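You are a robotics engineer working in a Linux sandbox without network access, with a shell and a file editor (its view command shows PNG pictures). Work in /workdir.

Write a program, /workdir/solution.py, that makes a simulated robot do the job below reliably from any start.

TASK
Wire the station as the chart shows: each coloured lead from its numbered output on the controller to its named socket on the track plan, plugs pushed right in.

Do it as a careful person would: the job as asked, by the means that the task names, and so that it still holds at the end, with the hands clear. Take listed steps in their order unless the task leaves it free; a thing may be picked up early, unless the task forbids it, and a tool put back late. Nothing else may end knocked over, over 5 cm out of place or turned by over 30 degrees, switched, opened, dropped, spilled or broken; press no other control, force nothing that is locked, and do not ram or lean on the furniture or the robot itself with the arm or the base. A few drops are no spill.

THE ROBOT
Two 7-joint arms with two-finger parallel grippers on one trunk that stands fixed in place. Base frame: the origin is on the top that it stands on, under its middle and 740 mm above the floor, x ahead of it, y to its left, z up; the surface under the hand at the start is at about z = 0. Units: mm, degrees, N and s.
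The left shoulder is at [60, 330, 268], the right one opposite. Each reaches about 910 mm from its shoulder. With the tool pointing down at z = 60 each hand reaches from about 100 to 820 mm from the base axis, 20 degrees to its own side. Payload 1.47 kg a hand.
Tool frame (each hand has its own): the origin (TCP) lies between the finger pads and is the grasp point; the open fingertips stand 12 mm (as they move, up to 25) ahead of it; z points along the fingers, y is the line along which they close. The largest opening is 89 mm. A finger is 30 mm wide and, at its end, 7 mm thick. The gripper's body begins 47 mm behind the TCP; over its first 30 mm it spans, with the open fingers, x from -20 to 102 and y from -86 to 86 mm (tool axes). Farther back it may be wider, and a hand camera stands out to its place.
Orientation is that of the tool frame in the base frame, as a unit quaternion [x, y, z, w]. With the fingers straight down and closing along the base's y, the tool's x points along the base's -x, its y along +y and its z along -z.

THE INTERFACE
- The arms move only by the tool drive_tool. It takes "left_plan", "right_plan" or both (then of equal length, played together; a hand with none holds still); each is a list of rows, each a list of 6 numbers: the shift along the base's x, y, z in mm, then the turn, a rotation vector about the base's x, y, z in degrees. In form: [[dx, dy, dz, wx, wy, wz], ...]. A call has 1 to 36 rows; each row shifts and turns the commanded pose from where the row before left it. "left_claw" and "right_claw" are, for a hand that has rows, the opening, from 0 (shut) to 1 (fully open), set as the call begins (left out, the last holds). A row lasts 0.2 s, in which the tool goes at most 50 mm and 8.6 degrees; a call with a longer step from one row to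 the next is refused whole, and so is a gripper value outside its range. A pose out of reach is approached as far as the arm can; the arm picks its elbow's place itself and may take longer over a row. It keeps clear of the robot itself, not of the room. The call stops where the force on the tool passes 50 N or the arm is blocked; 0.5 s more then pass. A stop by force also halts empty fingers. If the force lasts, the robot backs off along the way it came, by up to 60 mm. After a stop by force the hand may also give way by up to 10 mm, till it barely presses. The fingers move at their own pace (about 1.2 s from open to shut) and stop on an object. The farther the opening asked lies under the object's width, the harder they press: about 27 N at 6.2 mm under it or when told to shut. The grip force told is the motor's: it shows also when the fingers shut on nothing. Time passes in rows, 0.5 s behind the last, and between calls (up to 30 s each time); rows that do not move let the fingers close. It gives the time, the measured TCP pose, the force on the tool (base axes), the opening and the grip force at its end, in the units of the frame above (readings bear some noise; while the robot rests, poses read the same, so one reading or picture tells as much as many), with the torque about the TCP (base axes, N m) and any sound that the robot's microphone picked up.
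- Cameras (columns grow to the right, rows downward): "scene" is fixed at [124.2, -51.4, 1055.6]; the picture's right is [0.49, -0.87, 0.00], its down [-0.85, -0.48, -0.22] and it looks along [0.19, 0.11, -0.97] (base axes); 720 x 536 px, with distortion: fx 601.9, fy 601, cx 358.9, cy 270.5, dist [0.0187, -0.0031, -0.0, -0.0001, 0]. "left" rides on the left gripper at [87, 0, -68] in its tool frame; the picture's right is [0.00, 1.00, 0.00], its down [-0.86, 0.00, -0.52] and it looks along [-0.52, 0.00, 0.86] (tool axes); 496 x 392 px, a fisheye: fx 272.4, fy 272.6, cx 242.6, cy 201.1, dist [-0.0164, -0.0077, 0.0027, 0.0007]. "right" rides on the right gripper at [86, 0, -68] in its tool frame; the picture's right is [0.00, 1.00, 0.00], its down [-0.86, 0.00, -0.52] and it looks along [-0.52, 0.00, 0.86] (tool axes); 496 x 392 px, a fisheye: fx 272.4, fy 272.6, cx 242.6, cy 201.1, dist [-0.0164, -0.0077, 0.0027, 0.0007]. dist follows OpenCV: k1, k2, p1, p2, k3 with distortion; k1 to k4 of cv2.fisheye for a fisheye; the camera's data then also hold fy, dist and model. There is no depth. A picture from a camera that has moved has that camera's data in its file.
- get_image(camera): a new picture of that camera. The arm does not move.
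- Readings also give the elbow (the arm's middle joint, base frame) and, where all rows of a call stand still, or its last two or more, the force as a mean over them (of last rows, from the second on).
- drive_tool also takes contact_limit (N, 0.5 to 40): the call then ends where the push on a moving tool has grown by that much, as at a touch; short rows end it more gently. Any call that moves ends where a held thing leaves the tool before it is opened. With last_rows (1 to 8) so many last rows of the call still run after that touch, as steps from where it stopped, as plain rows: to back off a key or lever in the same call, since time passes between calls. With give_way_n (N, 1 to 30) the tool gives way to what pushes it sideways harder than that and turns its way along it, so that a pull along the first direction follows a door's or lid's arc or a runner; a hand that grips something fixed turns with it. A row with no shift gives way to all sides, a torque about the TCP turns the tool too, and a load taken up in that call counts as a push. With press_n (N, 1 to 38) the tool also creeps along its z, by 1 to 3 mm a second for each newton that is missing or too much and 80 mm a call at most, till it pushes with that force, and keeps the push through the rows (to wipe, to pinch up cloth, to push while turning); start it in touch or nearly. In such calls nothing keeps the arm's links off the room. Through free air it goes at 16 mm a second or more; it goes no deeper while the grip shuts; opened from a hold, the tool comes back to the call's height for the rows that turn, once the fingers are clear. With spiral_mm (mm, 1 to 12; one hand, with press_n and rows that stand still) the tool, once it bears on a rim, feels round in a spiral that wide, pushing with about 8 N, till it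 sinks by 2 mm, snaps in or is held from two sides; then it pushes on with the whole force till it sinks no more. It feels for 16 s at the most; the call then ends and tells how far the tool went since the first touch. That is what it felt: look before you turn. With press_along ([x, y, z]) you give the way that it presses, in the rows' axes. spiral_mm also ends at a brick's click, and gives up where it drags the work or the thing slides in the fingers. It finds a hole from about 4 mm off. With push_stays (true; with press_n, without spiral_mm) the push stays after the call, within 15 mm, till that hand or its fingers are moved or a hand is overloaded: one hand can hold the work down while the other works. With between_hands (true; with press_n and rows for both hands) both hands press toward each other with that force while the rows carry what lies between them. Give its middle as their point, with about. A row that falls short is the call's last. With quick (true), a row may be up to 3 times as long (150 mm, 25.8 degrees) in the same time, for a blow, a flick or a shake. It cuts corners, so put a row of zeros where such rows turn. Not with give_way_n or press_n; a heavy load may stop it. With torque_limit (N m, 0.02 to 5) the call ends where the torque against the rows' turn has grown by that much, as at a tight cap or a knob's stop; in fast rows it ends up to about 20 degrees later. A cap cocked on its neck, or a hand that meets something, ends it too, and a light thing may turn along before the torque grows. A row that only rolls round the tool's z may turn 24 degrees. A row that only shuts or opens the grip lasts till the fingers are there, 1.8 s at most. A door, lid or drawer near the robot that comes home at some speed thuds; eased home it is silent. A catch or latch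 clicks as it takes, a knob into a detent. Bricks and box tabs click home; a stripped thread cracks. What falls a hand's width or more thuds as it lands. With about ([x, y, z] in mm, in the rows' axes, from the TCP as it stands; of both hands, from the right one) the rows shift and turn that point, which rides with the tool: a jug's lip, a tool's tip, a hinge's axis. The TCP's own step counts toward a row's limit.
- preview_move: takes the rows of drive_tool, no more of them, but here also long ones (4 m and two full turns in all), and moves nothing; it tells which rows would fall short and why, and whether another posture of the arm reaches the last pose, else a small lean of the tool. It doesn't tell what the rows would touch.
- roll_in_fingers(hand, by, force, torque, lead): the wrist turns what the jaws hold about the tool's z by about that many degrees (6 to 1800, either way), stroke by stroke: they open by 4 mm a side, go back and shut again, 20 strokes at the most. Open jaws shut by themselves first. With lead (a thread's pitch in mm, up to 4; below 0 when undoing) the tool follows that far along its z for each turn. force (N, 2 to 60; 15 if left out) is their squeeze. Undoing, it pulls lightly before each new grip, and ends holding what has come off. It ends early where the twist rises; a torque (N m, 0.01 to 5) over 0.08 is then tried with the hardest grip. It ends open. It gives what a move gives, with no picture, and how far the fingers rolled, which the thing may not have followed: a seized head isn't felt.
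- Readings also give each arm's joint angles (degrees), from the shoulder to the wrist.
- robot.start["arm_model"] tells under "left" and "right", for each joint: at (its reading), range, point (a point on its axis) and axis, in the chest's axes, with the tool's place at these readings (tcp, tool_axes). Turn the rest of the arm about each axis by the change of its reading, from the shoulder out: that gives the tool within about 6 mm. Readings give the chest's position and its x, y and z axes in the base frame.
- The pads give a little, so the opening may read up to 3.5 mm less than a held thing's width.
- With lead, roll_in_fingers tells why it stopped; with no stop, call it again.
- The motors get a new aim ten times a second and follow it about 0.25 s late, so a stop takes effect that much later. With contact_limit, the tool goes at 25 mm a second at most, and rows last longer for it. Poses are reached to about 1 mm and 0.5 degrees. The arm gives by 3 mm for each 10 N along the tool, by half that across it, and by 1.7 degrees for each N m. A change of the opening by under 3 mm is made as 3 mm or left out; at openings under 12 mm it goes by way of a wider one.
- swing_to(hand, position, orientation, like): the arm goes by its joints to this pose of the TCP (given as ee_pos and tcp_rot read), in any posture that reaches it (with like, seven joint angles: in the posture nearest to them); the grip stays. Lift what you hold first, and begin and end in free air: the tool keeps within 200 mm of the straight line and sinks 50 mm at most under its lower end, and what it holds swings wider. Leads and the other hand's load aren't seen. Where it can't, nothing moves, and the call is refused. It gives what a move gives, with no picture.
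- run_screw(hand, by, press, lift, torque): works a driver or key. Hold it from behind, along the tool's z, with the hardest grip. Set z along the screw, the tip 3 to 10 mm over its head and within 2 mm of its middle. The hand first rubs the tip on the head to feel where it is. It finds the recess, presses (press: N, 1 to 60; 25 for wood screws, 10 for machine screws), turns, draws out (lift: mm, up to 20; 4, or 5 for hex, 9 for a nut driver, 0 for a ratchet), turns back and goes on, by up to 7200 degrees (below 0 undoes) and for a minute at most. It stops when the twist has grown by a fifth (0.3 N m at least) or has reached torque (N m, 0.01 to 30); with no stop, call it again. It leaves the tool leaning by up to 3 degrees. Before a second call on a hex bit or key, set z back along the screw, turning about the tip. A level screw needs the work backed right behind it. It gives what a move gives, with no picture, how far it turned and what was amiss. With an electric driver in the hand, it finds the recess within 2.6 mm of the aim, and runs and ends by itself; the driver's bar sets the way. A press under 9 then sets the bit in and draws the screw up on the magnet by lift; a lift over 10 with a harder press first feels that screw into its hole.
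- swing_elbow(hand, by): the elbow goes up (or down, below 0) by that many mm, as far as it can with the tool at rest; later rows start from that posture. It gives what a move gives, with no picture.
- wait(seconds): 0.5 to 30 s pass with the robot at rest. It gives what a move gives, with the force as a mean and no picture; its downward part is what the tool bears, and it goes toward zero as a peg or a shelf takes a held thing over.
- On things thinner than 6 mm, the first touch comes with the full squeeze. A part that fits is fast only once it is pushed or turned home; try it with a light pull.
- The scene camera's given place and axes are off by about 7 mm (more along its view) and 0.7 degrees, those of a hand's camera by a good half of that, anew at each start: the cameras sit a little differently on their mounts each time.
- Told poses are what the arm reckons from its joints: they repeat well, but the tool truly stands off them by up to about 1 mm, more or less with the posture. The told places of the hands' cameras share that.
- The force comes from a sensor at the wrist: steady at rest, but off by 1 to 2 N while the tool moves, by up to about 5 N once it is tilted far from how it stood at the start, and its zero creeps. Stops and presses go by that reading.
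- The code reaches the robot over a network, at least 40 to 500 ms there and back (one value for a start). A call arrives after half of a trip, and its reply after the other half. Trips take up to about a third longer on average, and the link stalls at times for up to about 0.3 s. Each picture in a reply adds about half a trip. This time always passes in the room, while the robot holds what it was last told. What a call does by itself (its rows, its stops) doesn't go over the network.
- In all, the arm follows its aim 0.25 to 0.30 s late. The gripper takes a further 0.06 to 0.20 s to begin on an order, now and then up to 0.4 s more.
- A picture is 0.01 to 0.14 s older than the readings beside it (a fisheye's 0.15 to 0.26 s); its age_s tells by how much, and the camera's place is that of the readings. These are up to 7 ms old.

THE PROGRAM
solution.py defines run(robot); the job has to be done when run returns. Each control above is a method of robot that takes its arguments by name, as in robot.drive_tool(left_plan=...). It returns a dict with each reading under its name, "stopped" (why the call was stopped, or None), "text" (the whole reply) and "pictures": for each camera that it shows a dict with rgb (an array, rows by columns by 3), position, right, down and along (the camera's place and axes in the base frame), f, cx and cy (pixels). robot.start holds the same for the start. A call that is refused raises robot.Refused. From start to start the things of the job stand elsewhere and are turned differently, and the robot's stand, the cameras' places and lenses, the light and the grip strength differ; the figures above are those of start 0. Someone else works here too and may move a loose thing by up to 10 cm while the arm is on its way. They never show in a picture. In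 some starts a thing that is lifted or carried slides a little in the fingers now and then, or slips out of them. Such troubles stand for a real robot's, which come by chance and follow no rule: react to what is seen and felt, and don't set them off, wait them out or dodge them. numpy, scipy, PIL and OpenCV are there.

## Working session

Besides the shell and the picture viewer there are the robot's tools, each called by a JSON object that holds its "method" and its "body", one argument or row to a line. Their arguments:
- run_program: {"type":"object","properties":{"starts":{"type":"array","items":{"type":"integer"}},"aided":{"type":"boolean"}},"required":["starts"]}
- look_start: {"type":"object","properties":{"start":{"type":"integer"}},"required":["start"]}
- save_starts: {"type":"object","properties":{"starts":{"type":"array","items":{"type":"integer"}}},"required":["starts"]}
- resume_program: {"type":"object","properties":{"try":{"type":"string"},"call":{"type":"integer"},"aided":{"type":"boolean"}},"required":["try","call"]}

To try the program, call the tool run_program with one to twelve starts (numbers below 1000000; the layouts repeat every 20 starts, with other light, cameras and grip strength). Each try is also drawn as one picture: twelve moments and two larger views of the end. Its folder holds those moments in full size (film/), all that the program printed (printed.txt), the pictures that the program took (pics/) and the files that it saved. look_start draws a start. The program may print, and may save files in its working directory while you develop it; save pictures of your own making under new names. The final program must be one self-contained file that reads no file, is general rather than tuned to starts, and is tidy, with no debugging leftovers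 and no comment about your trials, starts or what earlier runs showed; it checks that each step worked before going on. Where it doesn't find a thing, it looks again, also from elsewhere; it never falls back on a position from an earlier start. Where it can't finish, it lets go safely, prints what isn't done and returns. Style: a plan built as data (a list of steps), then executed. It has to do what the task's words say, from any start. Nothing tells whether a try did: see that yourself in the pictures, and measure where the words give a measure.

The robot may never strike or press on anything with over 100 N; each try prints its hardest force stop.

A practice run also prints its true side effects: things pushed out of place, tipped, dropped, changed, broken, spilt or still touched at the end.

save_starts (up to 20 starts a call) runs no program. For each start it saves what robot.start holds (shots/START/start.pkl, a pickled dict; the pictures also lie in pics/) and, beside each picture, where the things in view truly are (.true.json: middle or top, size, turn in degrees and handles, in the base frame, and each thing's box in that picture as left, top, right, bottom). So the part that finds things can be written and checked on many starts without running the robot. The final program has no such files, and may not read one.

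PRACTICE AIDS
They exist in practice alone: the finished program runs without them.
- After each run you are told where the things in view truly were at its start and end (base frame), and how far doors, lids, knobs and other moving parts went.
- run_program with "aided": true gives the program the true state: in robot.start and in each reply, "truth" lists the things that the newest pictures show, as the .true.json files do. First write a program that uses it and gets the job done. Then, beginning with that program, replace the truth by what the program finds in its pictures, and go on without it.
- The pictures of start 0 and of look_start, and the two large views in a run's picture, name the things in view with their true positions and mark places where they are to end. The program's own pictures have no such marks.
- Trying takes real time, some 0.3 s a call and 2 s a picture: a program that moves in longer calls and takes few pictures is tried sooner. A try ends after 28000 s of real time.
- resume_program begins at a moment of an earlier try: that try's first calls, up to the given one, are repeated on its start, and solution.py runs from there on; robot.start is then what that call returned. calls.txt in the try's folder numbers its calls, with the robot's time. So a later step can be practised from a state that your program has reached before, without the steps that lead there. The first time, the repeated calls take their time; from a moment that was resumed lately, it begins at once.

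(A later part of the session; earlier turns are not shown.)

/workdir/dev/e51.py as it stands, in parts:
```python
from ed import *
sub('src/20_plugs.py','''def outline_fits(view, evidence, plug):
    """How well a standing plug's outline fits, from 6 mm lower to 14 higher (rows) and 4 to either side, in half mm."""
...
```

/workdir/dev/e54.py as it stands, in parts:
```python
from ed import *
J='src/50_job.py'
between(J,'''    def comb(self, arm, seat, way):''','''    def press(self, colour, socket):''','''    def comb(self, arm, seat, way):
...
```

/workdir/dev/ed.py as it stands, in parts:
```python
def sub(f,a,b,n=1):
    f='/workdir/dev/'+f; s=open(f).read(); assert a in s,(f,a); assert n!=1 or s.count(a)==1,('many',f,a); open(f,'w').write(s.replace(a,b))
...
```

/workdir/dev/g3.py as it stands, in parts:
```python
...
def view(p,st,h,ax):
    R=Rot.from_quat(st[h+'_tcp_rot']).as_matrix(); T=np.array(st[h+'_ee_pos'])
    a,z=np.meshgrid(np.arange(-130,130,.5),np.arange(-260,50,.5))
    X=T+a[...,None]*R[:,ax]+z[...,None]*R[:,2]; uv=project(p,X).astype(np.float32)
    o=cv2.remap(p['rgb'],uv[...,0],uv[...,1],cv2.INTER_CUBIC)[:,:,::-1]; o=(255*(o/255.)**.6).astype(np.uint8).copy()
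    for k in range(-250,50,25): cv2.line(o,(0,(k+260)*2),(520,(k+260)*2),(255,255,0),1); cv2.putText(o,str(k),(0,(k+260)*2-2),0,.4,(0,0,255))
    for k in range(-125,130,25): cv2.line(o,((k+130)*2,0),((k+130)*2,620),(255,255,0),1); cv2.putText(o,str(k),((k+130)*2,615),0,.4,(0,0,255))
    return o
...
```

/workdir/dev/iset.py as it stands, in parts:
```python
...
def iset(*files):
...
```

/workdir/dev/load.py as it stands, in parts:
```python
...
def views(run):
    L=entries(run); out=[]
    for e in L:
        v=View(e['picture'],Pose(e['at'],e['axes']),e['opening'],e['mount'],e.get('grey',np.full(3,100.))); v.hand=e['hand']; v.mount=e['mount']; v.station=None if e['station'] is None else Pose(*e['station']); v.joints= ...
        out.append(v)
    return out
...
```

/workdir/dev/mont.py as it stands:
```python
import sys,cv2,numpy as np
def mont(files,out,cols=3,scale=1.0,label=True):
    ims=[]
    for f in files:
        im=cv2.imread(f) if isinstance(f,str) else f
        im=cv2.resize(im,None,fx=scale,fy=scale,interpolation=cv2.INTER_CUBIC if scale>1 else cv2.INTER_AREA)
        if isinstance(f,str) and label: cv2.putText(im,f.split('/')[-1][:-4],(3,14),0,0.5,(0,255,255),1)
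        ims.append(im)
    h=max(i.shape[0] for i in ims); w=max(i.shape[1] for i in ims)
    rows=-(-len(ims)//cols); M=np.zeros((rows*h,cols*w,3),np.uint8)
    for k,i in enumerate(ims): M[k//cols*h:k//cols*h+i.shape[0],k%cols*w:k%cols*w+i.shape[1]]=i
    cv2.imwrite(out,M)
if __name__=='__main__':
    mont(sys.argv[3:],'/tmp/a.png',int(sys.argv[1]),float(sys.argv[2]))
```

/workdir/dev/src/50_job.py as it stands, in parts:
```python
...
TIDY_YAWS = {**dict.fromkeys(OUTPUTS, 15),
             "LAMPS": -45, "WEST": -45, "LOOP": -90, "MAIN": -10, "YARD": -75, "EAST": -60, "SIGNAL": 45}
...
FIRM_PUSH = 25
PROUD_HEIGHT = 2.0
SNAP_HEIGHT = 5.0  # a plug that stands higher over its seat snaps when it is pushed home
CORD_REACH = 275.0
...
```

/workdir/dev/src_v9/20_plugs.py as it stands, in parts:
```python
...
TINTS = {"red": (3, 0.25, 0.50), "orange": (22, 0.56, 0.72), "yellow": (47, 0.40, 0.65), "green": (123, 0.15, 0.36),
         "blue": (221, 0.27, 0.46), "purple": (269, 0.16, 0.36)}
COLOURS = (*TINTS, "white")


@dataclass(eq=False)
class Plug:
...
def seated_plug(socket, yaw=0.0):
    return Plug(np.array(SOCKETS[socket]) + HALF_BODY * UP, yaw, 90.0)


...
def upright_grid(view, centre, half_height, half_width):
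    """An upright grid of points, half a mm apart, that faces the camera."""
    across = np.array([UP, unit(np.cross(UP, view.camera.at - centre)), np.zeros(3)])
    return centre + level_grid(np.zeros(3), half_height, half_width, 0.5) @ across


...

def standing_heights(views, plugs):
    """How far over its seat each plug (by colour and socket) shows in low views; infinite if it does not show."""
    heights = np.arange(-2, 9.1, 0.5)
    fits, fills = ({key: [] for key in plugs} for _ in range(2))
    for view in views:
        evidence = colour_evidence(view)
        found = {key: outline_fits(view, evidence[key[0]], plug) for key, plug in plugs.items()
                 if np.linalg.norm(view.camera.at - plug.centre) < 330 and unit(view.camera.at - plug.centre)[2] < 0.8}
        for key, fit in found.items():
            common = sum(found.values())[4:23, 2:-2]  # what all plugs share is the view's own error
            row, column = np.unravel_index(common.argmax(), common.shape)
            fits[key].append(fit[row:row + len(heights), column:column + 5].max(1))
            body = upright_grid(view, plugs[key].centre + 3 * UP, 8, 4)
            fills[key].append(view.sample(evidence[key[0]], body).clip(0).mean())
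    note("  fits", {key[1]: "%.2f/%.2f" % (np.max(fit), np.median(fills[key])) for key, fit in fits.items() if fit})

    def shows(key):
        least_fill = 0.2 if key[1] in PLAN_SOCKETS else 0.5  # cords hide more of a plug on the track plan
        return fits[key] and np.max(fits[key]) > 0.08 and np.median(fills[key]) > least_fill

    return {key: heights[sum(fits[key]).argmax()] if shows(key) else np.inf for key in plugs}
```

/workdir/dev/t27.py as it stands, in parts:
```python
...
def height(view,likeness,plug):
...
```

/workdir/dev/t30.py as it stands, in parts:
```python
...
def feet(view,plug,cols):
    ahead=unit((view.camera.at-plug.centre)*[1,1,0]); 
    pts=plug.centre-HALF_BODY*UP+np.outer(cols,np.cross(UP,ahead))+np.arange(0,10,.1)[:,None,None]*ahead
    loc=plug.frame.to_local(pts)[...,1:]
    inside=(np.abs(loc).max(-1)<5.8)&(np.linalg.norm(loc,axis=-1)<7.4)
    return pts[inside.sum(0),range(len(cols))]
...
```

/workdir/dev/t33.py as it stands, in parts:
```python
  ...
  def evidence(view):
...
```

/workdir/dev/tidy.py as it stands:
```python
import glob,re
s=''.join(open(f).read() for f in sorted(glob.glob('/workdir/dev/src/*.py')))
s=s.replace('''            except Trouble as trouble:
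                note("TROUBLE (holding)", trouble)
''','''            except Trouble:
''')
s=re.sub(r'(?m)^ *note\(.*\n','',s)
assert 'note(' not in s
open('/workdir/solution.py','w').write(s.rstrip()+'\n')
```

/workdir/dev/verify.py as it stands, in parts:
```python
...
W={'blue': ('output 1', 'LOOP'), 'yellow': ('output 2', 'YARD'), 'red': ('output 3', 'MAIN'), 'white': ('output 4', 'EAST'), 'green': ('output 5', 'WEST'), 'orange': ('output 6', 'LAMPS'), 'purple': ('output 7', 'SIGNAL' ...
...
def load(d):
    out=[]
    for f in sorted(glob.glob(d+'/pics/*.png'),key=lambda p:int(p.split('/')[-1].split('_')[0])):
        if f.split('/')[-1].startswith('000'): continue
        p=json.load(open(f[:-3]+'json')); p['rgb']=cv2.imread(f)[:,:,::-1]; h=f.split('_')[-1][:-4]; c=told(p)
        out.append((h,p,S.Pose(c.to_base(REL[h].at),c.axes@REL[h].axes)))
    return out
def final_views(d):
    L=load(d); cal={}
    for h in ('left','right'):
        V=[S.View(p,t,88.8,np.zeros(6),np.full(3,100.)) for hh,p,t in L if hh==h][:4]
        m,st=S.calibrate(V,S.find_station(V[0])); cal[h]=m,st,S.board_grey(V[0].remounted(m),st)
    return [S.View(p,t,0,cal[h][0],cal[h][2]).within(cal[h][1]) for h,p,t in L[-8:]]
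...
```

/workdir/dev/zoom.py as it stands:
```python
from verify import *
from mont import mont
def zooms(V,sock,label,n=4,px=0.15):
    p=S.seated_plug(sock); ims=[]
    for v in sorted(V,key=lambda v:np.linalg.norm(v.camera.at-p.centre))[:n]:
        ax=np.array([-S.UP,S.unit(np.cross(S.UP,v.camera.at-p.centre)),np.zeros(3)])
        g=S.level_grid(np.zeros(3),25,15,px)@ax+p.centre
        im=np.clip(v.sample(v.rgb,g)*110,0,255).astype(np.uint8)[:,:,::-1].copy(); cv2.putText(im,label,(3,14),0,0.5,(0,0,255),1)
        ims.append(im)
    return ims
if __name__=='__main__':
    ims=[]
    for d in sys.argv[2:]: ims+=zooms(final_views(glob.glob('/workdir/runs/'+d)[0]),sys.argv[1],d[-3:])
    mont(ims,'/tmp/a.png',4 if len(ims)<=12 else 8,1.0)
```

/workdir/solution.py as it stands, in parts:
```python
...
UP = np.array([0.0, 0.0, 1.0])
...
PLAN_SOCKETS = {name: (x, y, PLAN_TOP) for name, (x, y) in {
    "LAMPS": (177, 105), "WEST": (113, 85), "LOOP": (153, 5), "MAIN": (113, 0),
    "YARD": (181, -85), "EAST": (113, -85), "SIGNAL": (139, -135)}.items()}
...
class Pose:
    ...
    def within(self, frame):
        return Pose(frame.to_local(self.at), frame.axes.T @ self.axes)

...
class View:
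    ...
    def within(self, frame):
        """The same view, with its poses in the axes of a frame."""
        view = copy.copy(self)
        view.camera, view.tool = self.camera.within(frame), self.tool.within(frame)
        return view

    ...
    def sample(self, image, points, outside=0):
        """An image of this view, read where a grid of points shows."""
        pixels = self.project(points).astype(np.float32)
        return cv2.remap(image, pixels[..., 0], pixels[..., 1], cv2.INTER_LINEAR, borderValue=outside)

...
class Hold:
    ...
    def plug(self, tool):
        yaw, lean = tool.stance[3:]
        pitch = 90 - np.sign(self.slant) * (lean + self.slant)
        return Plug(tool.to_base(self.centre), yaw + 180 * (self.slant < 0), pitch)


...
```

```bash
cd /workdir/dev; cat > e55.py <<'E'
from ed import *
P='src/20_plugs.py'
sub(P,'''def standing_heights(views, plugs):''','''def colour_by_foot(view, evidence, plug, row, column):
    """How plainly a standing plug's colour shows beside its foot. Row and column take up the view's own error."""
    foot = view.sample(evidence, upright_grid(view, plug.centre - 11.5 * UP, 10, 15))[row:row + 23, column:column + 49]
    return max(foot[:, :5].mean(1).max(), foot[:, -5:].mean(1).max())


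def standing_heights(views, plugs):''')
sub(P,'''    fits, fills = ({key: [] for key in plugs} for _ in range(2))''','''    fits, fills, feet = ({key: [] for key in plugs} for _ in range(3))''')
sub(P,'''            fills[key].append(view.sample(evidence[key[0]], body).clip(0).mean())
''','''            fills[key].append(view.sample(evidence[key[0]], body).clip(0).mean())
            feet[key].append(colour_by_foot(view, evidence[key[0]], plugs[key], row, column))
''')
sub(P,'''    def shows(key):
        least_fill = 0.2 if key[1] in PLAN_SOCKETS else 0.5  # cords hide more of a plug on the track plan
        return fits[key] and np.max(fits[key]) > 0.08 and np.median(fills[key]) > least_fill

    return {key: heights[sum(fits[key]).argmax()] if shows(key) else np.inf for key in plugs}
''','''    def height(key):
        least_fill = 0.2 if key[1] in PLAN_SOCKETS else 0.5  # cords hide more of a plug on the track plan
        if not fits[key] or np.max(fits[key]) <= 0.08 or np.median(fills[key]) <= least_fill:
            return np.inf
        fitted = heights[sum(fits[key]).argmax()]
        cord_at_foot = key[0] != "white" and np.percentile(feet[key], 25) > 0.15  # its own cord would mask a gap
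        return max(fitted, PROUD_HEIGHT) if cord_at_foot else fitted

    return {key: height(key) for key in plugs}
''')
sub(P,'''COLOURS = (*TINTS, "white")
''','''COLOURS = (*TINTS, "white")
PROUD_HEIGHT = 2.0  # a plug that stands this high over its seat is not right in
''')
sub('src/50_job.py','PROUD_HEIGHT = 2.0\n','')
E
python3 e55.py; cat > t74.py <<'E'
from iset import *
import verify as VF, importlib.util
spec=importlib.util.spec_from_file_location('old','/workdir/dev/final_v9.py'); O=importlib.util.module_from_spec(spec); sys.modules['old']=O; spec.loader.exec_module(O)
def note(*a): pass
import load; load.note=note
P0={(c,s):seated_plug(s,TIDY_YAWS[s]) for c in VF.W for s in VF.W[c]}
V=[v.within(v.station) for v in views('043_start194')]
S=[('043mid',V[:8],P0),('043end',V[-8:],P0),('194',VF.final_views('/workdir/runs/040_start194'),P0)]+[(r+'/%d'%n,V,P) for r,n,V,P,l in iset('set035.pkl','set039.pkl')]
for r,V,P in S:
    a,b=O.standing_heights(V,P),standing_heights(V,P)
    d={k:(float(a[k]),float(b[k])) for k in a if a[k]!=b[k]}
    if d: print(r,d)
print(len(S),'inspections compared')
E
python3 tidy.py; python3 t74.py; cd ..; md5sum solution.py; wc -l solution.py; awk 'length>120' solution.py | wc -l; grep -nE "note\(|pickle|open\(" solution.py; diff dev/final_v9.py solution.py
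```

```text
043mid {('purple', 'SIGNAL'): (0.0, 2.0)}
043end {('purple', 'SIGNAL'): (1.5, 2.0)}
194 {('purple', 'SIGNAL'): (1.0, 2.0)}
35 inspections compared
517519fc4521894453068d6f1ddf7618  solution.py
1545 solution.py
0
295a296
> PROUD_HEIGHT = 2.0  # a plug that stands this high over its seat is not right in
508a510,515
> def colour_by_foot(view, evidence, plug, row, column):
>     """How plainly a standing plug's colour shows beside its foot. Row and column take up the view's own error."""
>     foot = view.sample(evidence, upright_grid(view, plug.centre - 11.5 * UP, 10, 15))[row:row + 23, column:column + 49]
>     return max(foot[:, :5].mean(1).max(), foot[:, -5:].mean(1).max())
> 
> 
512c519
<     fits, fills = ({key: [] for key in plugs} for _ in range(2))
---
>     fits, fills, feet = ({key: [] for key in plugs} for _ in range(3))
522a530
>             feet[key].append(colour_by_foot(view, evidence[key[0]], plugs[key], row, column))
524c532
<     def shows(key):
---
>     def height(key):
526c534,538
<         return fits[key] and np.max(fits[key]) > 0.08 and np.median(fills[key]) > least_fill
---
>         if not fits[key] or np.max(fits[key]) <= 0.08 or np.median(fills[key]) <= least_fill:
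>             return np.inf
>         fitted = heights[sum(fits[key]).argmax()]
>         cord_at_foot = key[0] != "white" and np.percentile(feet[key], 25) > 0.15  # its own cord would mask a gap
>         return max(fitted, PROUD_HEIGHT) if cord_at_foot else fitted
528c540
<     return {key: heights[sum(fits[key]).argmax()] if shows(key) else np.inf for key in plugs}
---
>     return {key: height(key) for key in plugs}
1041d1052
< PROUD_HEIGHT = 2.0
1420c1431,1432
<         """With the open fingers astride a plug, slide their tips forward (1) or back (-1) over the surface."""
---
>         """Open the fingers astride a plug and slide their tips forward (1) or back (-1) over the surface."""
>         arm.grip(RELEASE_OPENING)
1428,1429c1440,1450
<     def push_again(self, plug, height, way):
<         """Comb any cord from under a standing plug (1: toward the gap) and push it home; returns whether it snapped."""
---
>     def take_and_push(self, arm, seat, height):
>         """Take a plug that stands at a height over its seat, and push it down."""
>         stance = raised(seat, height)
>         if arm.move(stance, speed=0.2, contact_limit=6):
>             raise Trouble("the fingers met something over the plug")
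>         arm.settle(stance)
>         arm.take_plug()
>         self.push(arm, seat, FIRM_PUSH)
> 
>     def push_again(self, plug, height):
>         """Push a standing plug home, and once more after combing each way for a cord that may lie under it."""
1435c1456
<         stance = raised(seat, height)
---
>         back = drawn_back(raised(seat, height))
1437c1458
<         arm.move(lifted(drawn_back(stance)), opening=RELEASE_OPENING)
---
>         arm.move(lifted(back), opening=RELEASE_OPENING)
1439,1447c1460,1469
<             if not arm.move(drawn_back(stance), stance, speed=0.2, contact_limit=6) and height <= SNAP_HEIGHT:
<                 faces_gap = (abs(wrapped(yaw)) < 90) == (plug.centre[0] < TRACK_PLAN[0][0])
<                 self.comb(arm, seat, way if faces_gap else -way)
<             if arm.move(stance, speed=0.2, contact_limit=6):
<                 raise Trouble("the fingers met something over the plug")
<             arm.settle(stance)
<             arm.take_plug()
<             plug.yaw, arm.snapped = yaw, False
<             self.push(arm, seat, FIRM_PUSH)
---
>             arm.move(back, speed=0.2, contact_limit=6)
>             arm.snapped = False
>             self.take_and_push(arm, seat, height)
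>             plug.yaw = yaw
>             if height > SNAP_HEIGHT and not arm.snapped:
>                 raise Trouble("the plug does not go in")
>             for way in (1, -1):
>                 with suppress(Trouble):
>                     self.comb(arm, seat, way)
>                     self.take_and_push(arm, seat, PROUD_HEIGHT)
1450d1471
<         return arm.snapped
1457,1459c1478
<             snapped = self.push_again(self.seated[colour][socket], height if shows else 2, (-1) ** self.pressed[socket])
<             if shows and height > SNAP_HEIGHT and not snapped:
<                 raise Trouble("the plug does not go in")
---
>             self.push_again(self.seated[colour][socket], height if shows else PROUD_HEIGHT)
```

```bash
cd /workdir/dev; rm -rf src_v10; cp -r src src_v10; cp ../solution.py final_v10.py
```

```text
(no output)
```

{"method": "run_program", "body": {
  "starts": [208,209,212,214,216,217,223,224,225,226,227,234]
}}

```text
start 208: the program ran to its end; ended at 1202 s after 608 calls; force stops 0; side effects: none; picture: runs/044_start208/film.png
truly, at the start (base frame, mm): red lead middle [358.0, -139.0, 14.0]; red plug middle [248.0, -121.0, 18.0], turned 90.0 degrees; red plug middle [248.0, -154.0, 18.0], turned 90.0 degrees; blue lead middle [361.0, 339.0, 14.0]; blue plug middle [251.0, 356.0, 18.0], turned 90.0 degrees; blue plug middle [251.0, 323.0, 18.0], turned 90.0 degrees; yellow lead middle [357.0, -279.0, 14.0]; yellow plug middle [247.0, -261.0, 18.0], turned 90.0 degrees; yellow plug middle [247.0, -294.0, 18.0], turned 90.0 degrees; green lead middle [361.0, 271.0, 14.0]; green plug middle [251.0, 289.0, 18.0], turned 90.0 degrees; green plug middle [251.0, 256.0, 18.0], turned 90.0 degrees;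 white lead middle [362.0, 405.0, 14.0]; white plug middle [252.0, 423.0, 18.0], turned 90.0 degrees; white plug middle [251.0, 390.0, 18.0], turned 90.0 degrees; purple lead middle [358.0, -209.0, 14.0]
truly, at the end (base frame, mm): red lead middle [306.0, 27.0, 94.0]; red plug middle [368.0, 66.0, 51.0], turned 63.0 degrees; red plug middle [255.0, 109.0, 61.0], turned 104.0 degrees; blue lead middle [351.0, 135.0, 71.0]; blue plug middle [408.0, 71.0, 51.0], turned -15.0 degrees; blue plug middle [256.0, 193.0, 61.0], turned 104.0 degrees; yellow lead middle [324.0, 32.0, 103.0]; yellow plug middle [435.0, -19.0, 51.0], turned 15.0 degrees; yellow plug middle [256.0, 151.0, 61.0], turned 120.0 degrees; green lead middle [325.0, 114.0, 66.0]; green plug middle [255.0, 25.0, 61.0], turned -15.0 degrees; green plug middle [369.0, 151.0, 51.0], turned 45.0 degrees; white lead middle [349.0, 56.0, 100.0]; white plug middle [367.0, -19.0, 52.0], turned 90.0 degrees; white plug middle [255.0, 67.0, 61.0], turned 90.0 degrees; purple lead middle [345.0, -13.0, 80.0]
Could not plug the white lead into EAST: the fingers met something over the plug
The station is wired.

start 209: the program ran to its end; ended at 1163 s after 565 calls; force stops 0; side effects: none; picture: runs/044_start209/film.png
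truly, at the start (base frame, mm): red lead middle [327.0, -246.0, 14.0]; red plug middle [218.0, -225.0, 18.0], turned 88.0 degrees; red plug middle [217.0, -257.0, 18.0], turned 88.0 degrees; blue lead middle [347.0, 231.0, 14.0]; blue plug middle [238.0, 252.0, 18.0], turned 88.0 degrees; blue plug middle [237.0, 219.0, 18.0], turned 88.0 degrees; yellow lead middle [322.0, -386.0, 14.0]; yellow plug middle [212.0, -364.0, 18.0], turned 88.0 degrees; yellow plug middle [211.0, -397.0, 18.0], turned 88.0 degrees; green lead middle [344.0, 164.0, 14.0]; green plug middle [235.0, 185.0, 18.0], turned 88.0 degrees; green plug middle [234.0, 152.0, 18.0], turned 88.0 degrees; white lead middle [350.0, 298.0, 14.0]; white plug middle [241.0, 319.0, 18.0], turned 88.0 degrees; white plug middle [239.0, 286.0, 18.0], turned 88.0 degrees; purple lead middle [325.0, -316.0, 14.0]
truly, at the end (base frame, mm): red lead middle [292.0, -73.0, 67.0]; red plug middle [345.0, -41.0, 51.0], turned 77.0 degrees; red plug middle [234.0, 5.0, 61.0], turned 117.0 degrees; blue lead middle [346.0, 26.0, 71.0]; blue plug middle [385.0, -38.0, 51.0], turned -18.0 degrees; blue plug middle [237.0, 89.0, 61.0], turned 87.0 degrees; yellow lead middle [298.0, -77.0, 100.0]; yellow plug middle [409.0, -129.0, 51.0], turned 12.0 degrees; yellow plug middle [236.0, 47.0, 61.0], turned 72.0 degrees; green lead middle [299.0, 13.0, 68.0]; green plug middle [230.0, -78.0, 61.0], turned 14.0 degrees; green plug middle [348.0, 44.0, 51.0], turned 43.0 degrees; white lead middle [327.0, -55.0, 90.0]; white plug middle [341.0, -126.0, 51.0], turned 28.0 degrees; white plug middle [232.0, -37.0, 61.0], turned 103.0 degrees; purple lead middle [313.0, -114.0, 86.0]
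The station is wired.

start 212: the program ran to its end; ended at 1416 s after 657 calls; force stops 0; side effects: none; picture: runs/044_start212/film.png
truly, at the start (base frame, mm): red lead middle [338.0, -200.0, 14.0]; red plug middle [228.0, -183.0, 18.0], turned 90.0 degrees; red plug middle [228.0, -216.0, 18.0], turned 90.0 degrees; blue lead middle [338.0, 277.0, 14.0]; blue plug middle [228.0, 294.0, 18.0], turned 90.0 degrees; blue plug middle [228.0, 261.0, 18.0], turned 90.0 degrees; yellow lead middle [339.0, -340.0, 14.0]; yellow plug middle [228.0, -323.0, 18.0], turned 90.0 degrees; yellow plug middle [228.0, -356.0, 18.0], turned 90.0 degrees; green lead middle [338.0, 210.0, 14.0]; green plug middle [228.0, 227.0, 18.0], turned 90.0 degrees; green plug middle [228.0, 194.0, 18.0], turned 90.0 degrees; white lead middle [338.0, 344.0, 14.0]; white plug middle [228.0, 361.0, 18.0], turned 90.0 degrees; white plug middle [228.0, 328.0, 18.0], turned 90.0 degrees; purple lead middle [339.0, -270.0, 14.0]
truly, at the end (base frame, mm): red lead middle [285.0, -38.0, 99.0]; red plug middle [347.0, 5.0, 51.0], turned 64.0 degrees; red plug middle [234.0, 47.0, 61.0], turned 75.0 degrees; blue lead middle [344.0, 75.0, 68.0]; blue plug middle [387.0, 10.0, 51.0], turned -15.0 degrees; blue plug middle [234.0, 131.0, 61.0], turned 104.0 degrees; yellow lead middle [303.0, -31.0, 102.0]; yellow plug middle [415.0, -80.0, 51.0], turned 14.0 degrees; yellow plug middle [234.0, 89.0, 61.0], turned 90.0 degrees; green lead middle [304.0, 55.0, 68.0]; green plug middle [234.0, -37.0, 61.0], turned 16.0 degrees; green plug middle [347.0, 90.0, 51.0], turned 45.0 degrees; white lead middle [335.0, -12.0, 90.0]; white plug middle [347.0, -80.0,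 52.0], turned 31.0 degrees; white plug middle [234.0, 5.0, 61.0], turned 119.0 degrees; purple lead middle [325.0, -75.0, 78.0]
The station is wired.

start 214: the program ran to its end; ended at 1450 s after 712 calls; force stops 0; side effects: none; picture: runs/044_start214/film.png
truly, at the start (base frame, mm): red lead middle [288.0, -250.0, 14.0]; red plug middle [178.0, -234.0, 18.0], turned 90.0 degrees; red plug middle [178.0, -266.0, 18.0], turned 90.0 degrees; blue lead middle [288.0, 227.0, 14.0]; blue plug middle [178.0, 243.0, 18.0], turned 90.0 degrees; blue plug middle [178.0, 211.0, 18.0], turned 90.0 degrees; yellow lead middle [289.0, -390.0, 14.0]; yellow plug middle [178.0, -374.0, 18.0], turned 90.0 degrees; yellow plug middle [178.0, -406.0, 18.0], turned 90.0 degrees; green lead middle [288.0, 160.0, 14.0]; green plug middle [178.0, 176.0, 18.0], turned 90.0 degrees; green plug middle [178.0, 143.0, 18.0], turned 90.0 degrees; white lead middle [288.0, 294.0, 14.0]; white plug middle [178.0, 310.0, 18.0], turned 90.0 degrees; white plug middle [178.0, 277.0, 18.0], turned 90.0 degrees; purple lead middle [289.0, -320.0, 14.0]
truly, at the end (base frame, mm): red lead middle [238.0, -78.0, 79.0]; red plug middle [297.0, -45.0, 51.0], turned 64.0 degrees; red plug middle [184.0, -3.0, 62.0], turned 121.0 degrees; blue lead middle [293.0, 23.0, 69.0]; blue plug middle [337.0, -40.0, 51.0], turned -15.0 degrees; blue plug middle [184.0, 81.0, 61.0], turned 74.0 degrees; yellow lead middle [251.0, -82.0, 103.0]; yellow plug middle [365.0, -130.0, 52.0], turned 14.0 degrees; yellow plug middle [184.0, 39.0, 61.0], turned 75.0 degrees; green lead middle [252.0, -6.0, 63.0]; green plug middle [184.0, -87.0, 61.0], turned -74.0 degrees;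 green plug middle [297.0, 40.0, 51.0], turned 46.0 degrees; white lead middle [283.0, -60.0, 87.0]; white plug middle [297.0, -130.0, 51.0], turned 31.0 degrees; white plug middle [184.0, -46.0, 62.0], turned 105.0 degrees; purple lead middle [274.0, -129.0, 77.0]
Could not plug the green lead into output 5: the fingers met something over the plug
The station is wired.

start 216: the program ran to its end; ended at 1445 s after 639 calls; force stops 0; side effects: none; picture: runs/044_start216/film.png
truly, at the start (base frame, mm): red lead middle [389.0, -236.0, 14.0]; red plug middle [278.0, -224.0, 18.0], turned 92.0 degrees; red plug middle [280.0, -257.0, 18.0], turned 92.0 degrees; blue lead middle [369.0, 241.0, 14.0]; blue plug middle [259.0, 252.0, 18.0], turned 92.0 degrees; blue plug middle [260.0, 219.0, 18.0], turned 92.0 degrees; yellow lead middle [395.0, -377.0, 14.0]; yellow plug middle [284.0, -364.0, 18.0], turned 92.0 degrees; yellow plug middle [285.0, -397.0, 18.0], turned 92.0 degrees; green lead middle [372.0, 173.0, 14.0]; green plug middle [261.0, 185.0, 18.0], turned 92.0 degrees; green plug middle [263.0, 152.0, 18.0], turned 92.0 degrees; white lead middle [366.0, 307.0, 14.0]; white plug middle [256.0, 319.0, 18.0], turned 92.0 degrees; white plug middle [257.0, 286.0, 18.0], turned 92.0 degrees; purple lead middle [392.0, -307.0, 14.0]
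truly, at the end (base frame, mm): red lead middle [346.0, -64.0, 68.0]; red plug middle [389.0, -32.0, 51.0], turned 82.0 degrees; red plug middle [275.0, 6.0, 61.0], turned 122.0 degrees; blue lead middle [378.0, 39.0, 69.0]; blue plug middle [429.0, -25.0, 51.0], turned -13.0 degrees; blue plug middle [271.0, 90.0, 61.0], turned 107.0 degrees; yellow lead middle [350.0, -70.0, 96.0]; yellow plug middle [460.0, -113.0, 51.0], turned 17.0 degrees; yellow plug middle [273.0, 48.0, 61.0], turned 108.0 degrees; green lead middle [345.0, 15.0, 69.0]; green plug middle [278.0, -78.0, 61.0], turned 3.0 degrees; green plug middle [386.0, 54.0, 51.0], turned 48.0 degrees; white lead middle [376.0, -50.0, 90.0]; white plug middle [393.0, -117.0, 52.0], turned 33.0 degrees; white plug middle [276.0, -36.0, 61.0], turned 107.0 degrees; purple lead middle [363.0, -111.0, 78.0]
The station is wired.

start 217: the program ran to its end; ended at 1397 s after 641 calls; force stops 0; side effects: none; picture: runs/044_start217/film.png
truly, at the start (base frame, mm): red lead middle [392.0, -87.0, 14.0]; red plug middle [281.0, -76.0, 18.0], turned 93.0 degrees; red plug middle [283.0, -109.0, 18.0], turned 93.0 degrees; blue lead middle [368.0, 390.0, 14.0]; blue plug middle [258.0, 400.0, 18.0], turned 93.0 degrees; blue plug middle [259.0, 367.0, 18.0], turned 93.0 degrees; yellow lead middle [399.0, -227.0, 14.0]; yellow plug middle [288.0, -216.0, 18.0], turned 93.0 degrees; yellow plug middle [290.0, -249.0, 18.0], turned 93.0 degrees; green lead middle [372.0, 322.0, 14.0]; green plug middle [261.0, 334.0, 18.0], turned 93.0 degrees; green plug middle [263.0, 301.0, 18.0], turned 93.0 degrees; white lead middle [365.0, 456.0, 14.0]; white plug middle [254.0, 467.0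, 18.0], turned 93.0 degrees; white plug middle [256.0, 434.0, 18.0], turned 93.0 degrees; purple lead middle [396.0, -157.0, 14.0]
truly, at the end (base frame, mm): red lead middle [339.0, 89.0, 61.0]; red plug middle [391.0, 118.0, 51.0], turned 82.0 degrees; red plug middle [276.0, 154.0, 61.0], turned 137.0 degrees; blue lead middle [384.0, 190.0, 68.0]; blue plug middle [430.0, 125.0, 51.0], turned 17.0 degrees; blue plug middle [272.0, 238.0, 61.0], turned 152.0 degrees; yellow lead middle [350.0, 81.0, 98.0]; yellow plug middle [463.0, 37.0, 51.0], turned 17.0 degrees; yellow plug middle [274.0, 196.0, 61.0], turned 107.0 degrees; green lead middle [344.0, 170.0, 56.0]; green plug middle [280.0, 71.0, 63.0], turned 24.0 degrees; green plug middle [387.0, 203.0, 52.0], turned 49.0 degrees; white lead middle [376.0, 101.0, 90.0]; white plug middle [395.0, 33.0, 51.0], turned 33.0 degrees; white plug middle [278.0, 112.0, 61.0], turned 107.0 degrees; purple lead middle [365.0, 46.0, 90.0]
The station is wired.

start 223: the program ran to its end; ended at 1160 s after 571 calls; force stops 0; side effects: none; picture: runs/044_start223/film.png
truly, at the start (base frame, mm): red lead middle [309.0, -141.0, 14.0]; red plug middle [199.0, -122.0, 18.0], turned 89.0 degrees; red plug middle [198.0, -155.0, 18.0], turned 89.0 degrees; blue lead middle [317.0, 336.0, 14.0]; blue plug middle [208.0, 355.0, 18.0], turned 89.0 degrees; blue plug middle [207.0, 322.0, 18.0], turned 89.0 degrees; yellow lead middle [306.0, -281.0, 14.0]; yellow plug middle [196.0, -262.0, 18.0], turned 89.0 degrees; yellow plug middle [196.0, -295.0, 18.0], turned 89.0 degrees; green lead middle [316.0, 269.0, 14.0]; green plug middle [206.0, 288.0, 18.0], turned 89.0 degrees;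 green plug middle [206.0, 255.0, 18.0], turned 89.0 degrees; white lead middle [319.0, 403.0, 14.0]; white plug middle [209.0, 422.0, 18.0], turned 89.0 degrees; white plug middle [208.0, 389.0, 18.0], turned 89.0 degrees; purple lead middle [308.0, -211.0, 14.0]
truly, at the end (base frame, mm): red lead middle [270.0, 33.0, 64.0]; red plug middle [321.0, 64.0, 51.0], turned 93.0 degrees; red plug middle [209.0, 108.0, 61.0], turned 148.0 degrees; blue lead middle [313.0, 134.0, 68.0]; blue plug middle [361.0, 68.0, 51.0], turned -16.0 degrees; blue plug middle [210.0, 192.0, 61.0], turned 148.0 degrees; yellow lead middle [277.0, 30.0, 100.0]; yellow plug middle [387.0, -22.0, 51.0], turned 14.0 degrees; yellow plug middle [210.0, 150.0, 61.0], turned 119.0 degrees; green lead middle [272.0, 123.0, 74.0]; green plug middle [208.0, 24.0, 61.0], turned 133.0 degrees; green plug middle [323.0, 149.0, 51.0], turned 29.0 degrees; white lead middle [302.0, 50.0, 85.0]; white plug middle [320.0, -21.0, 51.0], turned 30.0 degrees; white plug middle [208.0, 66.0, 61.0], turned 89.0 degrees; purple lead middle [293.0, -7.0, 90.0]
The station is wired.

start 224: the program ran to its end; ended at 1180 s after 559 calls; force stops 0; side effects: none; picture: runs/044_start224/film.png
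truly, at the start (base frame, mm): red lead middle [384.0, -239.0, 14.0]; red plug middle [273.0, -229.0, 18.0], turned 94.0 degrees; red plug middle [275.0, -262.0, 18.0], turned 94.0 degrees; blue lead middle [355.0, 238.0, 14.0]; blue plug middle [244.0, 247.0, 18.0], turned 94.0 degrees; blue plug middle [246.0, 214.0, 18.0], turned 94.0 degrees; yellow lead middle [393.0, -379.0, 14.0]; yellow plug middle [282.0, -369.0, 18.0], turned 94.0 degrees; yellow plug middle [284.0, -402.0, 18.0], turned 94.0 degrees; green lead middle [359.0, 170.0, 14.0]; green plug middle [248.0, 180.0, 18.0], turned 94.0 degrees; green plug middle [250.0, 147.0, 18.0], turned 94.0 degrees; white lead middle [351.0, 304.0, 14.0]; white plug middle [240.0, 314.0, 18.0], turned 94.0 degrees; white plug middle [242.0, 281.0, 18.0], turned 94.0 degrees; purple lead middle [389.0, -309.0, 14.0]
truly, at the end (base frame, mm): red lead middle [319.0, -73.0, 77.0]; red plug middle [380.0, -33.0, 51.0], turned 68.0 degrees; red plug middle [265.0, 1.0, 61.0], turned 109.0 degrees; blue lead middle [373.0, 35.0, 68.0]; blue plug middle [420.0, -26.0, 51.0], turned -11.0 degrees; blue plug middle [260.0, 85.0, 61.0], turned 109.0 degrees; yellow lead middle [338.0, -72.0, 104.0]; yellow plug middle [453.0, -114.0, 51.0], turned 19.0 degrees; yellow plug middle [262.0, 43.0, 61.0], turned 109.0 degrees; green lead middle [332.0, 13.0, 66.0]; green plug middle [270.0, -82.0, 61.0], turned 5.0 degrees; green plug middle [375.0, 51.0, 51.0], turned 50.0 degrees; white lead middle [367.0, -64.0, 89.0]; white plug middle [385.0, -119.0, 51.0], turned 34.0 degrees; white plug middle [268.0, -41.0, 61.0], turned 108.0 degrees; purple lead middle [368.0, -118.0, 78.0]
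The station is wired.

start 225: the program ran to its end; ended at 1311 s after 564 calls; force stops 0; side effects: none; picture: runs/044_start225/film.png
truly, at the start (base frame, mm): red lead middle [321.0, -198.0, 14.0]; red plug middle [211.0, -179.0, 18.0], turned 88.0 degrees; red plug middle [210.0, -212.0, 18.0], turned 88.0 degrees; blue lead middle [333.0, 279.0, 14.0]; blue plug middle [224.0, 298.0, 18.0], turned 88.0 degrees; blue plug middle [223.0, 265.0, 18.0], turned 88.0 degrees; yellow lead middle [317.0, -339.0, 14.0]; yellow plug middle [207.0, -319.0, 18.0], turned 88.0 degrees; yellow plug middle [207.0, -352.0, 18.0], turned 88.0 degrees; green lead middle [332.0, 211.0, 14.0]; green plug middle [222.0, 231.0, 18.0], turned 88.0 degrees; green plug middle [221.0, 198.0, 18.0], turned 88.0 degrees; white lead middle [335.0, 345.0, 14.0]; white plug middle [226.0, 365.0, 18.0], turned 88.0 degrees; white plug middle [225.0, 332.0, 18.0], turned 88.0 degrees; purple lead middle [319.0, -269.0, 14.0]
truly, at the end (base frame, mm): red lead middle [283.0, -25.0, 66.0]; red plug middle [335.0, 7.0, 51.0], turned 77.0 degrees; red plug middle [223.0, 51.0, 61.0], turned 133.0 degrees; blue lead middle [334.0, 76.0, 68.0]; blue plug middle [375.0, 10.0, 51.0], turned -16.0 degrees; blue plug middle [226.0, 135.0, 61.0], turned 103.0 degrees; yellow lead middle [290.0, -29.0, 99.0]; yellow plug middle [401.0, -80.0, 51.0], turned 13.0 degrees; yellow plug middle [224.0, 93.0, 61.0], turned 88.0 degrees; green lead middle [293.0, 56.0, 70.0]; green plug middle [221.0, -33.0, 61.0], turned 14.0 degrees; green plug middle [337.0, 91.0, 51.0], turned 44.0 degrees; white lead middle [321.0, -15.0, 76.0]; white plug middle [333.0, -78.0,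 51.0], turned 14.0 degrees; white plug middle [222.0, 9.0, 61.0], turned 118.0 degrees; purple lead middle [304.0, -67.0, 79.0]
The station is wired.

start 226: the program ran to its end; ended at 1225 s after 575 calls; force stops 0; side effects: none; picture: runs/044_start226/film.png
truly, at the start (base frame, mm): red lead middle [369.0, -147.0, 14.0]; red plug middle [259.0, -126.0, 18.0], turned 88.0 degrees; red plug middle [258.0, -159.0, 18.0], turned 88.0 degrees; blue lead middle [387.0, 330.0, 14.0]; blue plug middle [278.0, 351.0, 18.0], turned 88.0 degrees; blue plug middle [277.0, 318.0, 18.0], turned 88.0 degrees; yellow lead middle [363.0, -287.0, 14.0]; yellow plug middle [254.0, -266.0, 18.0], turned 88.0 degrees; yellow plug middle [252.0, -299.0, 18.0], turned 88.0 degrees; green lead middle [385.0, 263.0, 14.0]; green plug middle [276.0, 284.0, 18.0], turned 88.0 degrees; green plug middle [274.0, 251.0, 18.0], turned 88.0 degrees; white lead middle [390.0, 397.0, 14.0]; white plug middle [281.0, 418.0, 18.0], turned 88.0 degrees; white plug middle [280.0, 385.0, 18.0], turned 88.0 degrees; purple lead middle [366.0, -217.0, 14.0]
truly, at the end (base frame, mm): red lead middle [320.0, 21.0, 86.0]; red plug middle [385.0, 58.0, 51.0], turned 61.0 degrees; red plug middle [274.0, 104.0, 61.0], turned 102.0 degrees; blue lead middle [385.0, 130.0, 69.0]; blue plug middle [426.0, 61.0, 51.0], turned 13.0 degrees; blue plug middle [278.0, 188.0, 61.0], turned 132.0 degrees; yellow lead middle [339.0, 25.0, 101.0]; yellow plug middle [450.0, -30.0, 51.0], turned 12.0 degrees; yellow plug middle [276.0, 146.0, 61.0], turned 102.0 degrees; green lead middle [342.0, 110.0, 67.0]; green plug middle [271.0, 20.0, 61.0], turned -2.0 degrees; green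 plug middle [389.0, 143.0, 51.0], turned 43.0 degrees; white lead middle [370.0, 43.0, 89.0]; white plug middle [382.0, -27.0, 51.0], turned 28.0 degrees; white plug middle [273.0, 62.0, 61.0], turned 103.0 degrees; purple lead middle [362.0, -22.0, 77.0]
The station is wired.

start 227: the program ran to its end; ended at 1310 s after 582 calls; force stops 0; side effects: none; picture: runs/044_start227/film.png
truly, at the start (base frame, mm): red lead middle [288.0, -150.0, 14.0]; red plug middle [178.0, -134.0, 18.0], turned 90.0 degrees; red plug middle [178.0, -166.0, 18.0], turned 90.0 degrees; blue lead middle [288.0, 327.0, 14.0]; blue plug middle [178.0, 343.0, 18.0], turned 90.0 degrees; blue plug middle [178.0, 311.0, 18.0], turned 90.0 degrees; yellow lead middle [289.0, -290.0, 14.0]; yellow plug middle [178.0, -274.0, 18.0], turned 90.0 degrees; yellow plug middle [178.0, -306.0, 18.0], turned 90.0 degrees; green lead middle [288.0, 260.0, 14.0]; green plug middle [178.0, 276.0, 18.0], turned 90.0 degrees; green plug middle [178.0, 243.0, 18.0], turned 90.0 degrees; white lead middle [288.0, 394.0, 14.0]; white plug middle [178.0, 410.0, 18.0], turned 90.0 degrees; white plug middle [178.0, 377.0, 18.0], turned 90.0 degrees; purple lead middle [289.0, -220.0, 14.0]
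truly, at the end (base frame, mm): red lead middle [254.0, 30.0, 67.0]; red plug middle [297.0, 55.0, 51.0], turned 94.0 degrees; red plug middle [184.0, 97.0, 62.0], turned 165.0 degrees; blue lead middle [294.0, 125.0, 70.0]; blue plug middle [337.0, 60.0, 51.0], turned 30.0 degrees; blue plug middle [184.0, 181.0, 61.0], turned 134.0 degrees; yellow lead middle [253.0, 20.0, 106.0]; yellow plug middle [365.0, -30.0, 51.0], turned 15.0 degrees; yellow plug middle [184.0, 139.0, 61.0], turned 105.0 degrees; green lead middle [275.0, 27.0, 89.0]; green plug middle [184.0, 13.0, 62.0], turned 45.0 degrees; green plug middle [297.0, 140.0, 51.0], turned 74.0 degrees; white lead middle [277.0, 40.0, 85.0]; white plug middle [297.0, -30.0, 51.0], turned 31.0 degrees; white plug middle [184.0, 55.0, 61.0], turned 75.0 degrees; purple lead middle [265.0, -20.0, 73.0]
The station is wired.

start 234: the program ran to its end; ended at 1319 s after 609 calls; force stops 0; side effects: none; picture: runs/044_start234/film.png
truly, at the start (base frame, mm): red lead middle [288.0, -250.0, 14.0]; red plug middle [178.0, -233.0, 18.0], turned 90.0 degrees; red plug middle [178.0, -266.0, 18.0], turned 90.0 degrees; blue lead middle [288.0, 227.0, 14.0]; blue plug middle [178.0, 244.0, 18.0], turned 90.0 degrees; blue plug middle [178.0, 211.0, 18.0], turned 90.0 degrees; yellow lead middle [289.0, -390.0, 14.0]; yellow plug middle [178.0, -373.0, 18.0], turned 90.0 degrees; yellow plug middle [178.0, -406.0, 18.0], turned 90.0 degrees; green lead middle [288.0, 160.0, 14.0]; green plug middle [178.0, 177.0, 18.0], turned 90.0 degrees; green plug middle [178.0, 144.0, 18.0], turned 90.0 degrees; white lead middle [288.0, 294.0, 14.0]; white plug middle [178.0, 311.0, 18.0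], turned 90.0 degrees; white plug middle [178.0, 278.0, 18.0], turned 90.0 degrees; purple lead middle [289.0, -320.0, 14.0]
truly, at the end (base frame, mm): red lead middle [243.0, -85.0, 80.0]; red plug middle [297.0, -45.0, 52.0], turned 64.0 degrees; red plug middle [184.0, -3.0, 61.0], turned 120.0 degrees; blue lead middle [294.0, 23.0, 69.0]; blue plug middle [337.0, -40.0, 51.0], turned -15.0 degrees; blue plug middle [184.0, 81.0, 61.0], turned 74.0 degrees; yellow lead middle [252.0, -82.0, 104.0]; yellow plug middle [365.0, -130.0, 51.0], turned 14.0 degrees; yellow plug middle [184.0, 39.0, 61.0], turned 75.0 degrees; green lead middle [253.0, -5.0, 63.0]; green plug middle [184.0, -87.0, 61.0], turned -59.0 degrees; green plug middle [297.0, 40.0, 51.0], turned 45.0 degrees; white lead middle [282.0, -61.0, 92.0]; white plug middle [297.0, -130.0, 52.0], turned 30.0 degrees; white plug middle [184.0, -45.0, 61.0], turned 105.0 degrees; purple lead middle [274.0, -131.0, 76.0]
Could not plug the green lead into output 5: the fingers met something over the plug
The station is wired.
```

```bash
cd /workdir/dev; python3 zoom.py "output 5" 044_start217 044_start216; cp /tmp/a.png /tmp/s1.png; ls ../runs/044_start217/pics/*.png | wc -l; ls ../runs/044_start216/pics/*.png | wc -l; ls ../runs/044_start224/pics/*.png | wc -l; python3 verify.py '044*'
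```

```text
98
98
88
208 o1:-0.5 LOOP:0.0 o2:1.0 YARD:-1.5 o3:0.5 MAIN:-0.5 o4:0.5 EAST:0.5 o5:0.0 WEST:0.0 o6:0.5 LAMPS:0.5 o7:-1.0 SIGNAL:-0.5
209 o1:-0.5 LOOP:0.0 o2:0.5 YARD:-1.0 o3:0.5 MAIN:-1.0 o4:1.0 EAST:0.5 o5:0.0 WEST:-0.5 o6:1.0 LAMPS:0.5 o7:-0.5 SIGNAL:1.0
212 o1:-1.0 LOOP:0.5 o2:0.5 YARD:-1.0 o3:0.5 MAIN:0.0 o4:1.0 EAST:0.5 o5:0.5 WEST:0.0 o6:1.0 LAMPS:0.0 o7:0.0 SIGNAL:-0.5
214 o1:-0.5 LOOP:0.0 o2:1.0 YARD:-1.5 o3:1.0 MAIN:-1.0 o4:1.0 EAST:0.0 o5:0.0 WEST:0.0 o6:0.5 LAMPS:0.0 o7:-0.5 SIGNAL:0.0
216 o1:-1.0 LOOP:0.5 o2:0.5 YARD:-2.0 o3:0.5 MAIN:-0.5 o4:1.5 EAST:0.5 o5:0.0 WEST:0.0 o6:0.5 LAMPS:0.5 o7:-1.0 SIGNAL:0.5
217 o1:-1.0 LOOP:0.5 o2:0.5 YARD:-1.5 o3:0.0 MAIN:-2.0 o4:0.5 EAST:0.0 o5:1.5 WEST:-0.5 o6:0.5 LAMPS:0.0 o7:-1.0 SIGNAL:0.0
223 o1:-1.5 LOOP:0.0 o2:0.5 YARD:-1.0 o3:0.0 MAIN:-2.0 o4:1.0 EAST:0.5 o5:0.0 WEST:0.0 o6:1.0 LAMPS:1.0 o7:-0.5 SIGNAL:0.5
224 o1:-0.5 LOOP:0.5 o2:0.5 YARD:-1.0 o3:0.5 MAIN:-1.0 o4:1.5 EAST:0.5 o5:0.5 WEST:-2.0 o6:0.0 LAMPS:0.0 o7:-1.0 SIGNAL:0.5
225 o1:-0.5 LOOP:0.5 o2:1.0 YARD:-1.5 o3:0.0 MAIN:-1.0 o4:1.0 EAST:0.5 o5:0.5 WEST:-0.5 o6:0.5 LAMPS:0.0 o7:-0.5 SIGNAL:0.0
226 o1:-0.5 LOOP:0.5 o2:0.5 YARD:-1.5 o3:0.5 MAIN:-1.5 o4:1.0 EAST:0.5 o5:0.0 WEST:0.0 o6:0.5 LAMPS:0.5 o7:-0.5 SIGNAL:0.5
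227 o1:-1.0 LOOP:0.5 o2:0.5 YARD:-1.5 o3:0.0 MAIN:-1.0 o4:1.0 EAST:0.0 o5:0.0 WEST:-1.0 o6:0.5 LAMPS:0.5 o7:-1.0 SIGNAL:0.5
234 o1:-0.5 LOOP:0.0 o2:1.0 YARD:-1.0 o3:0.5 MAIN:-1.5 o4:1.0 EAST:1.0 o5:0.0 WEST:-2.0 o6:0.5 LAMPS:0.5 o7:-0.5 SIGNAL:0.0
```

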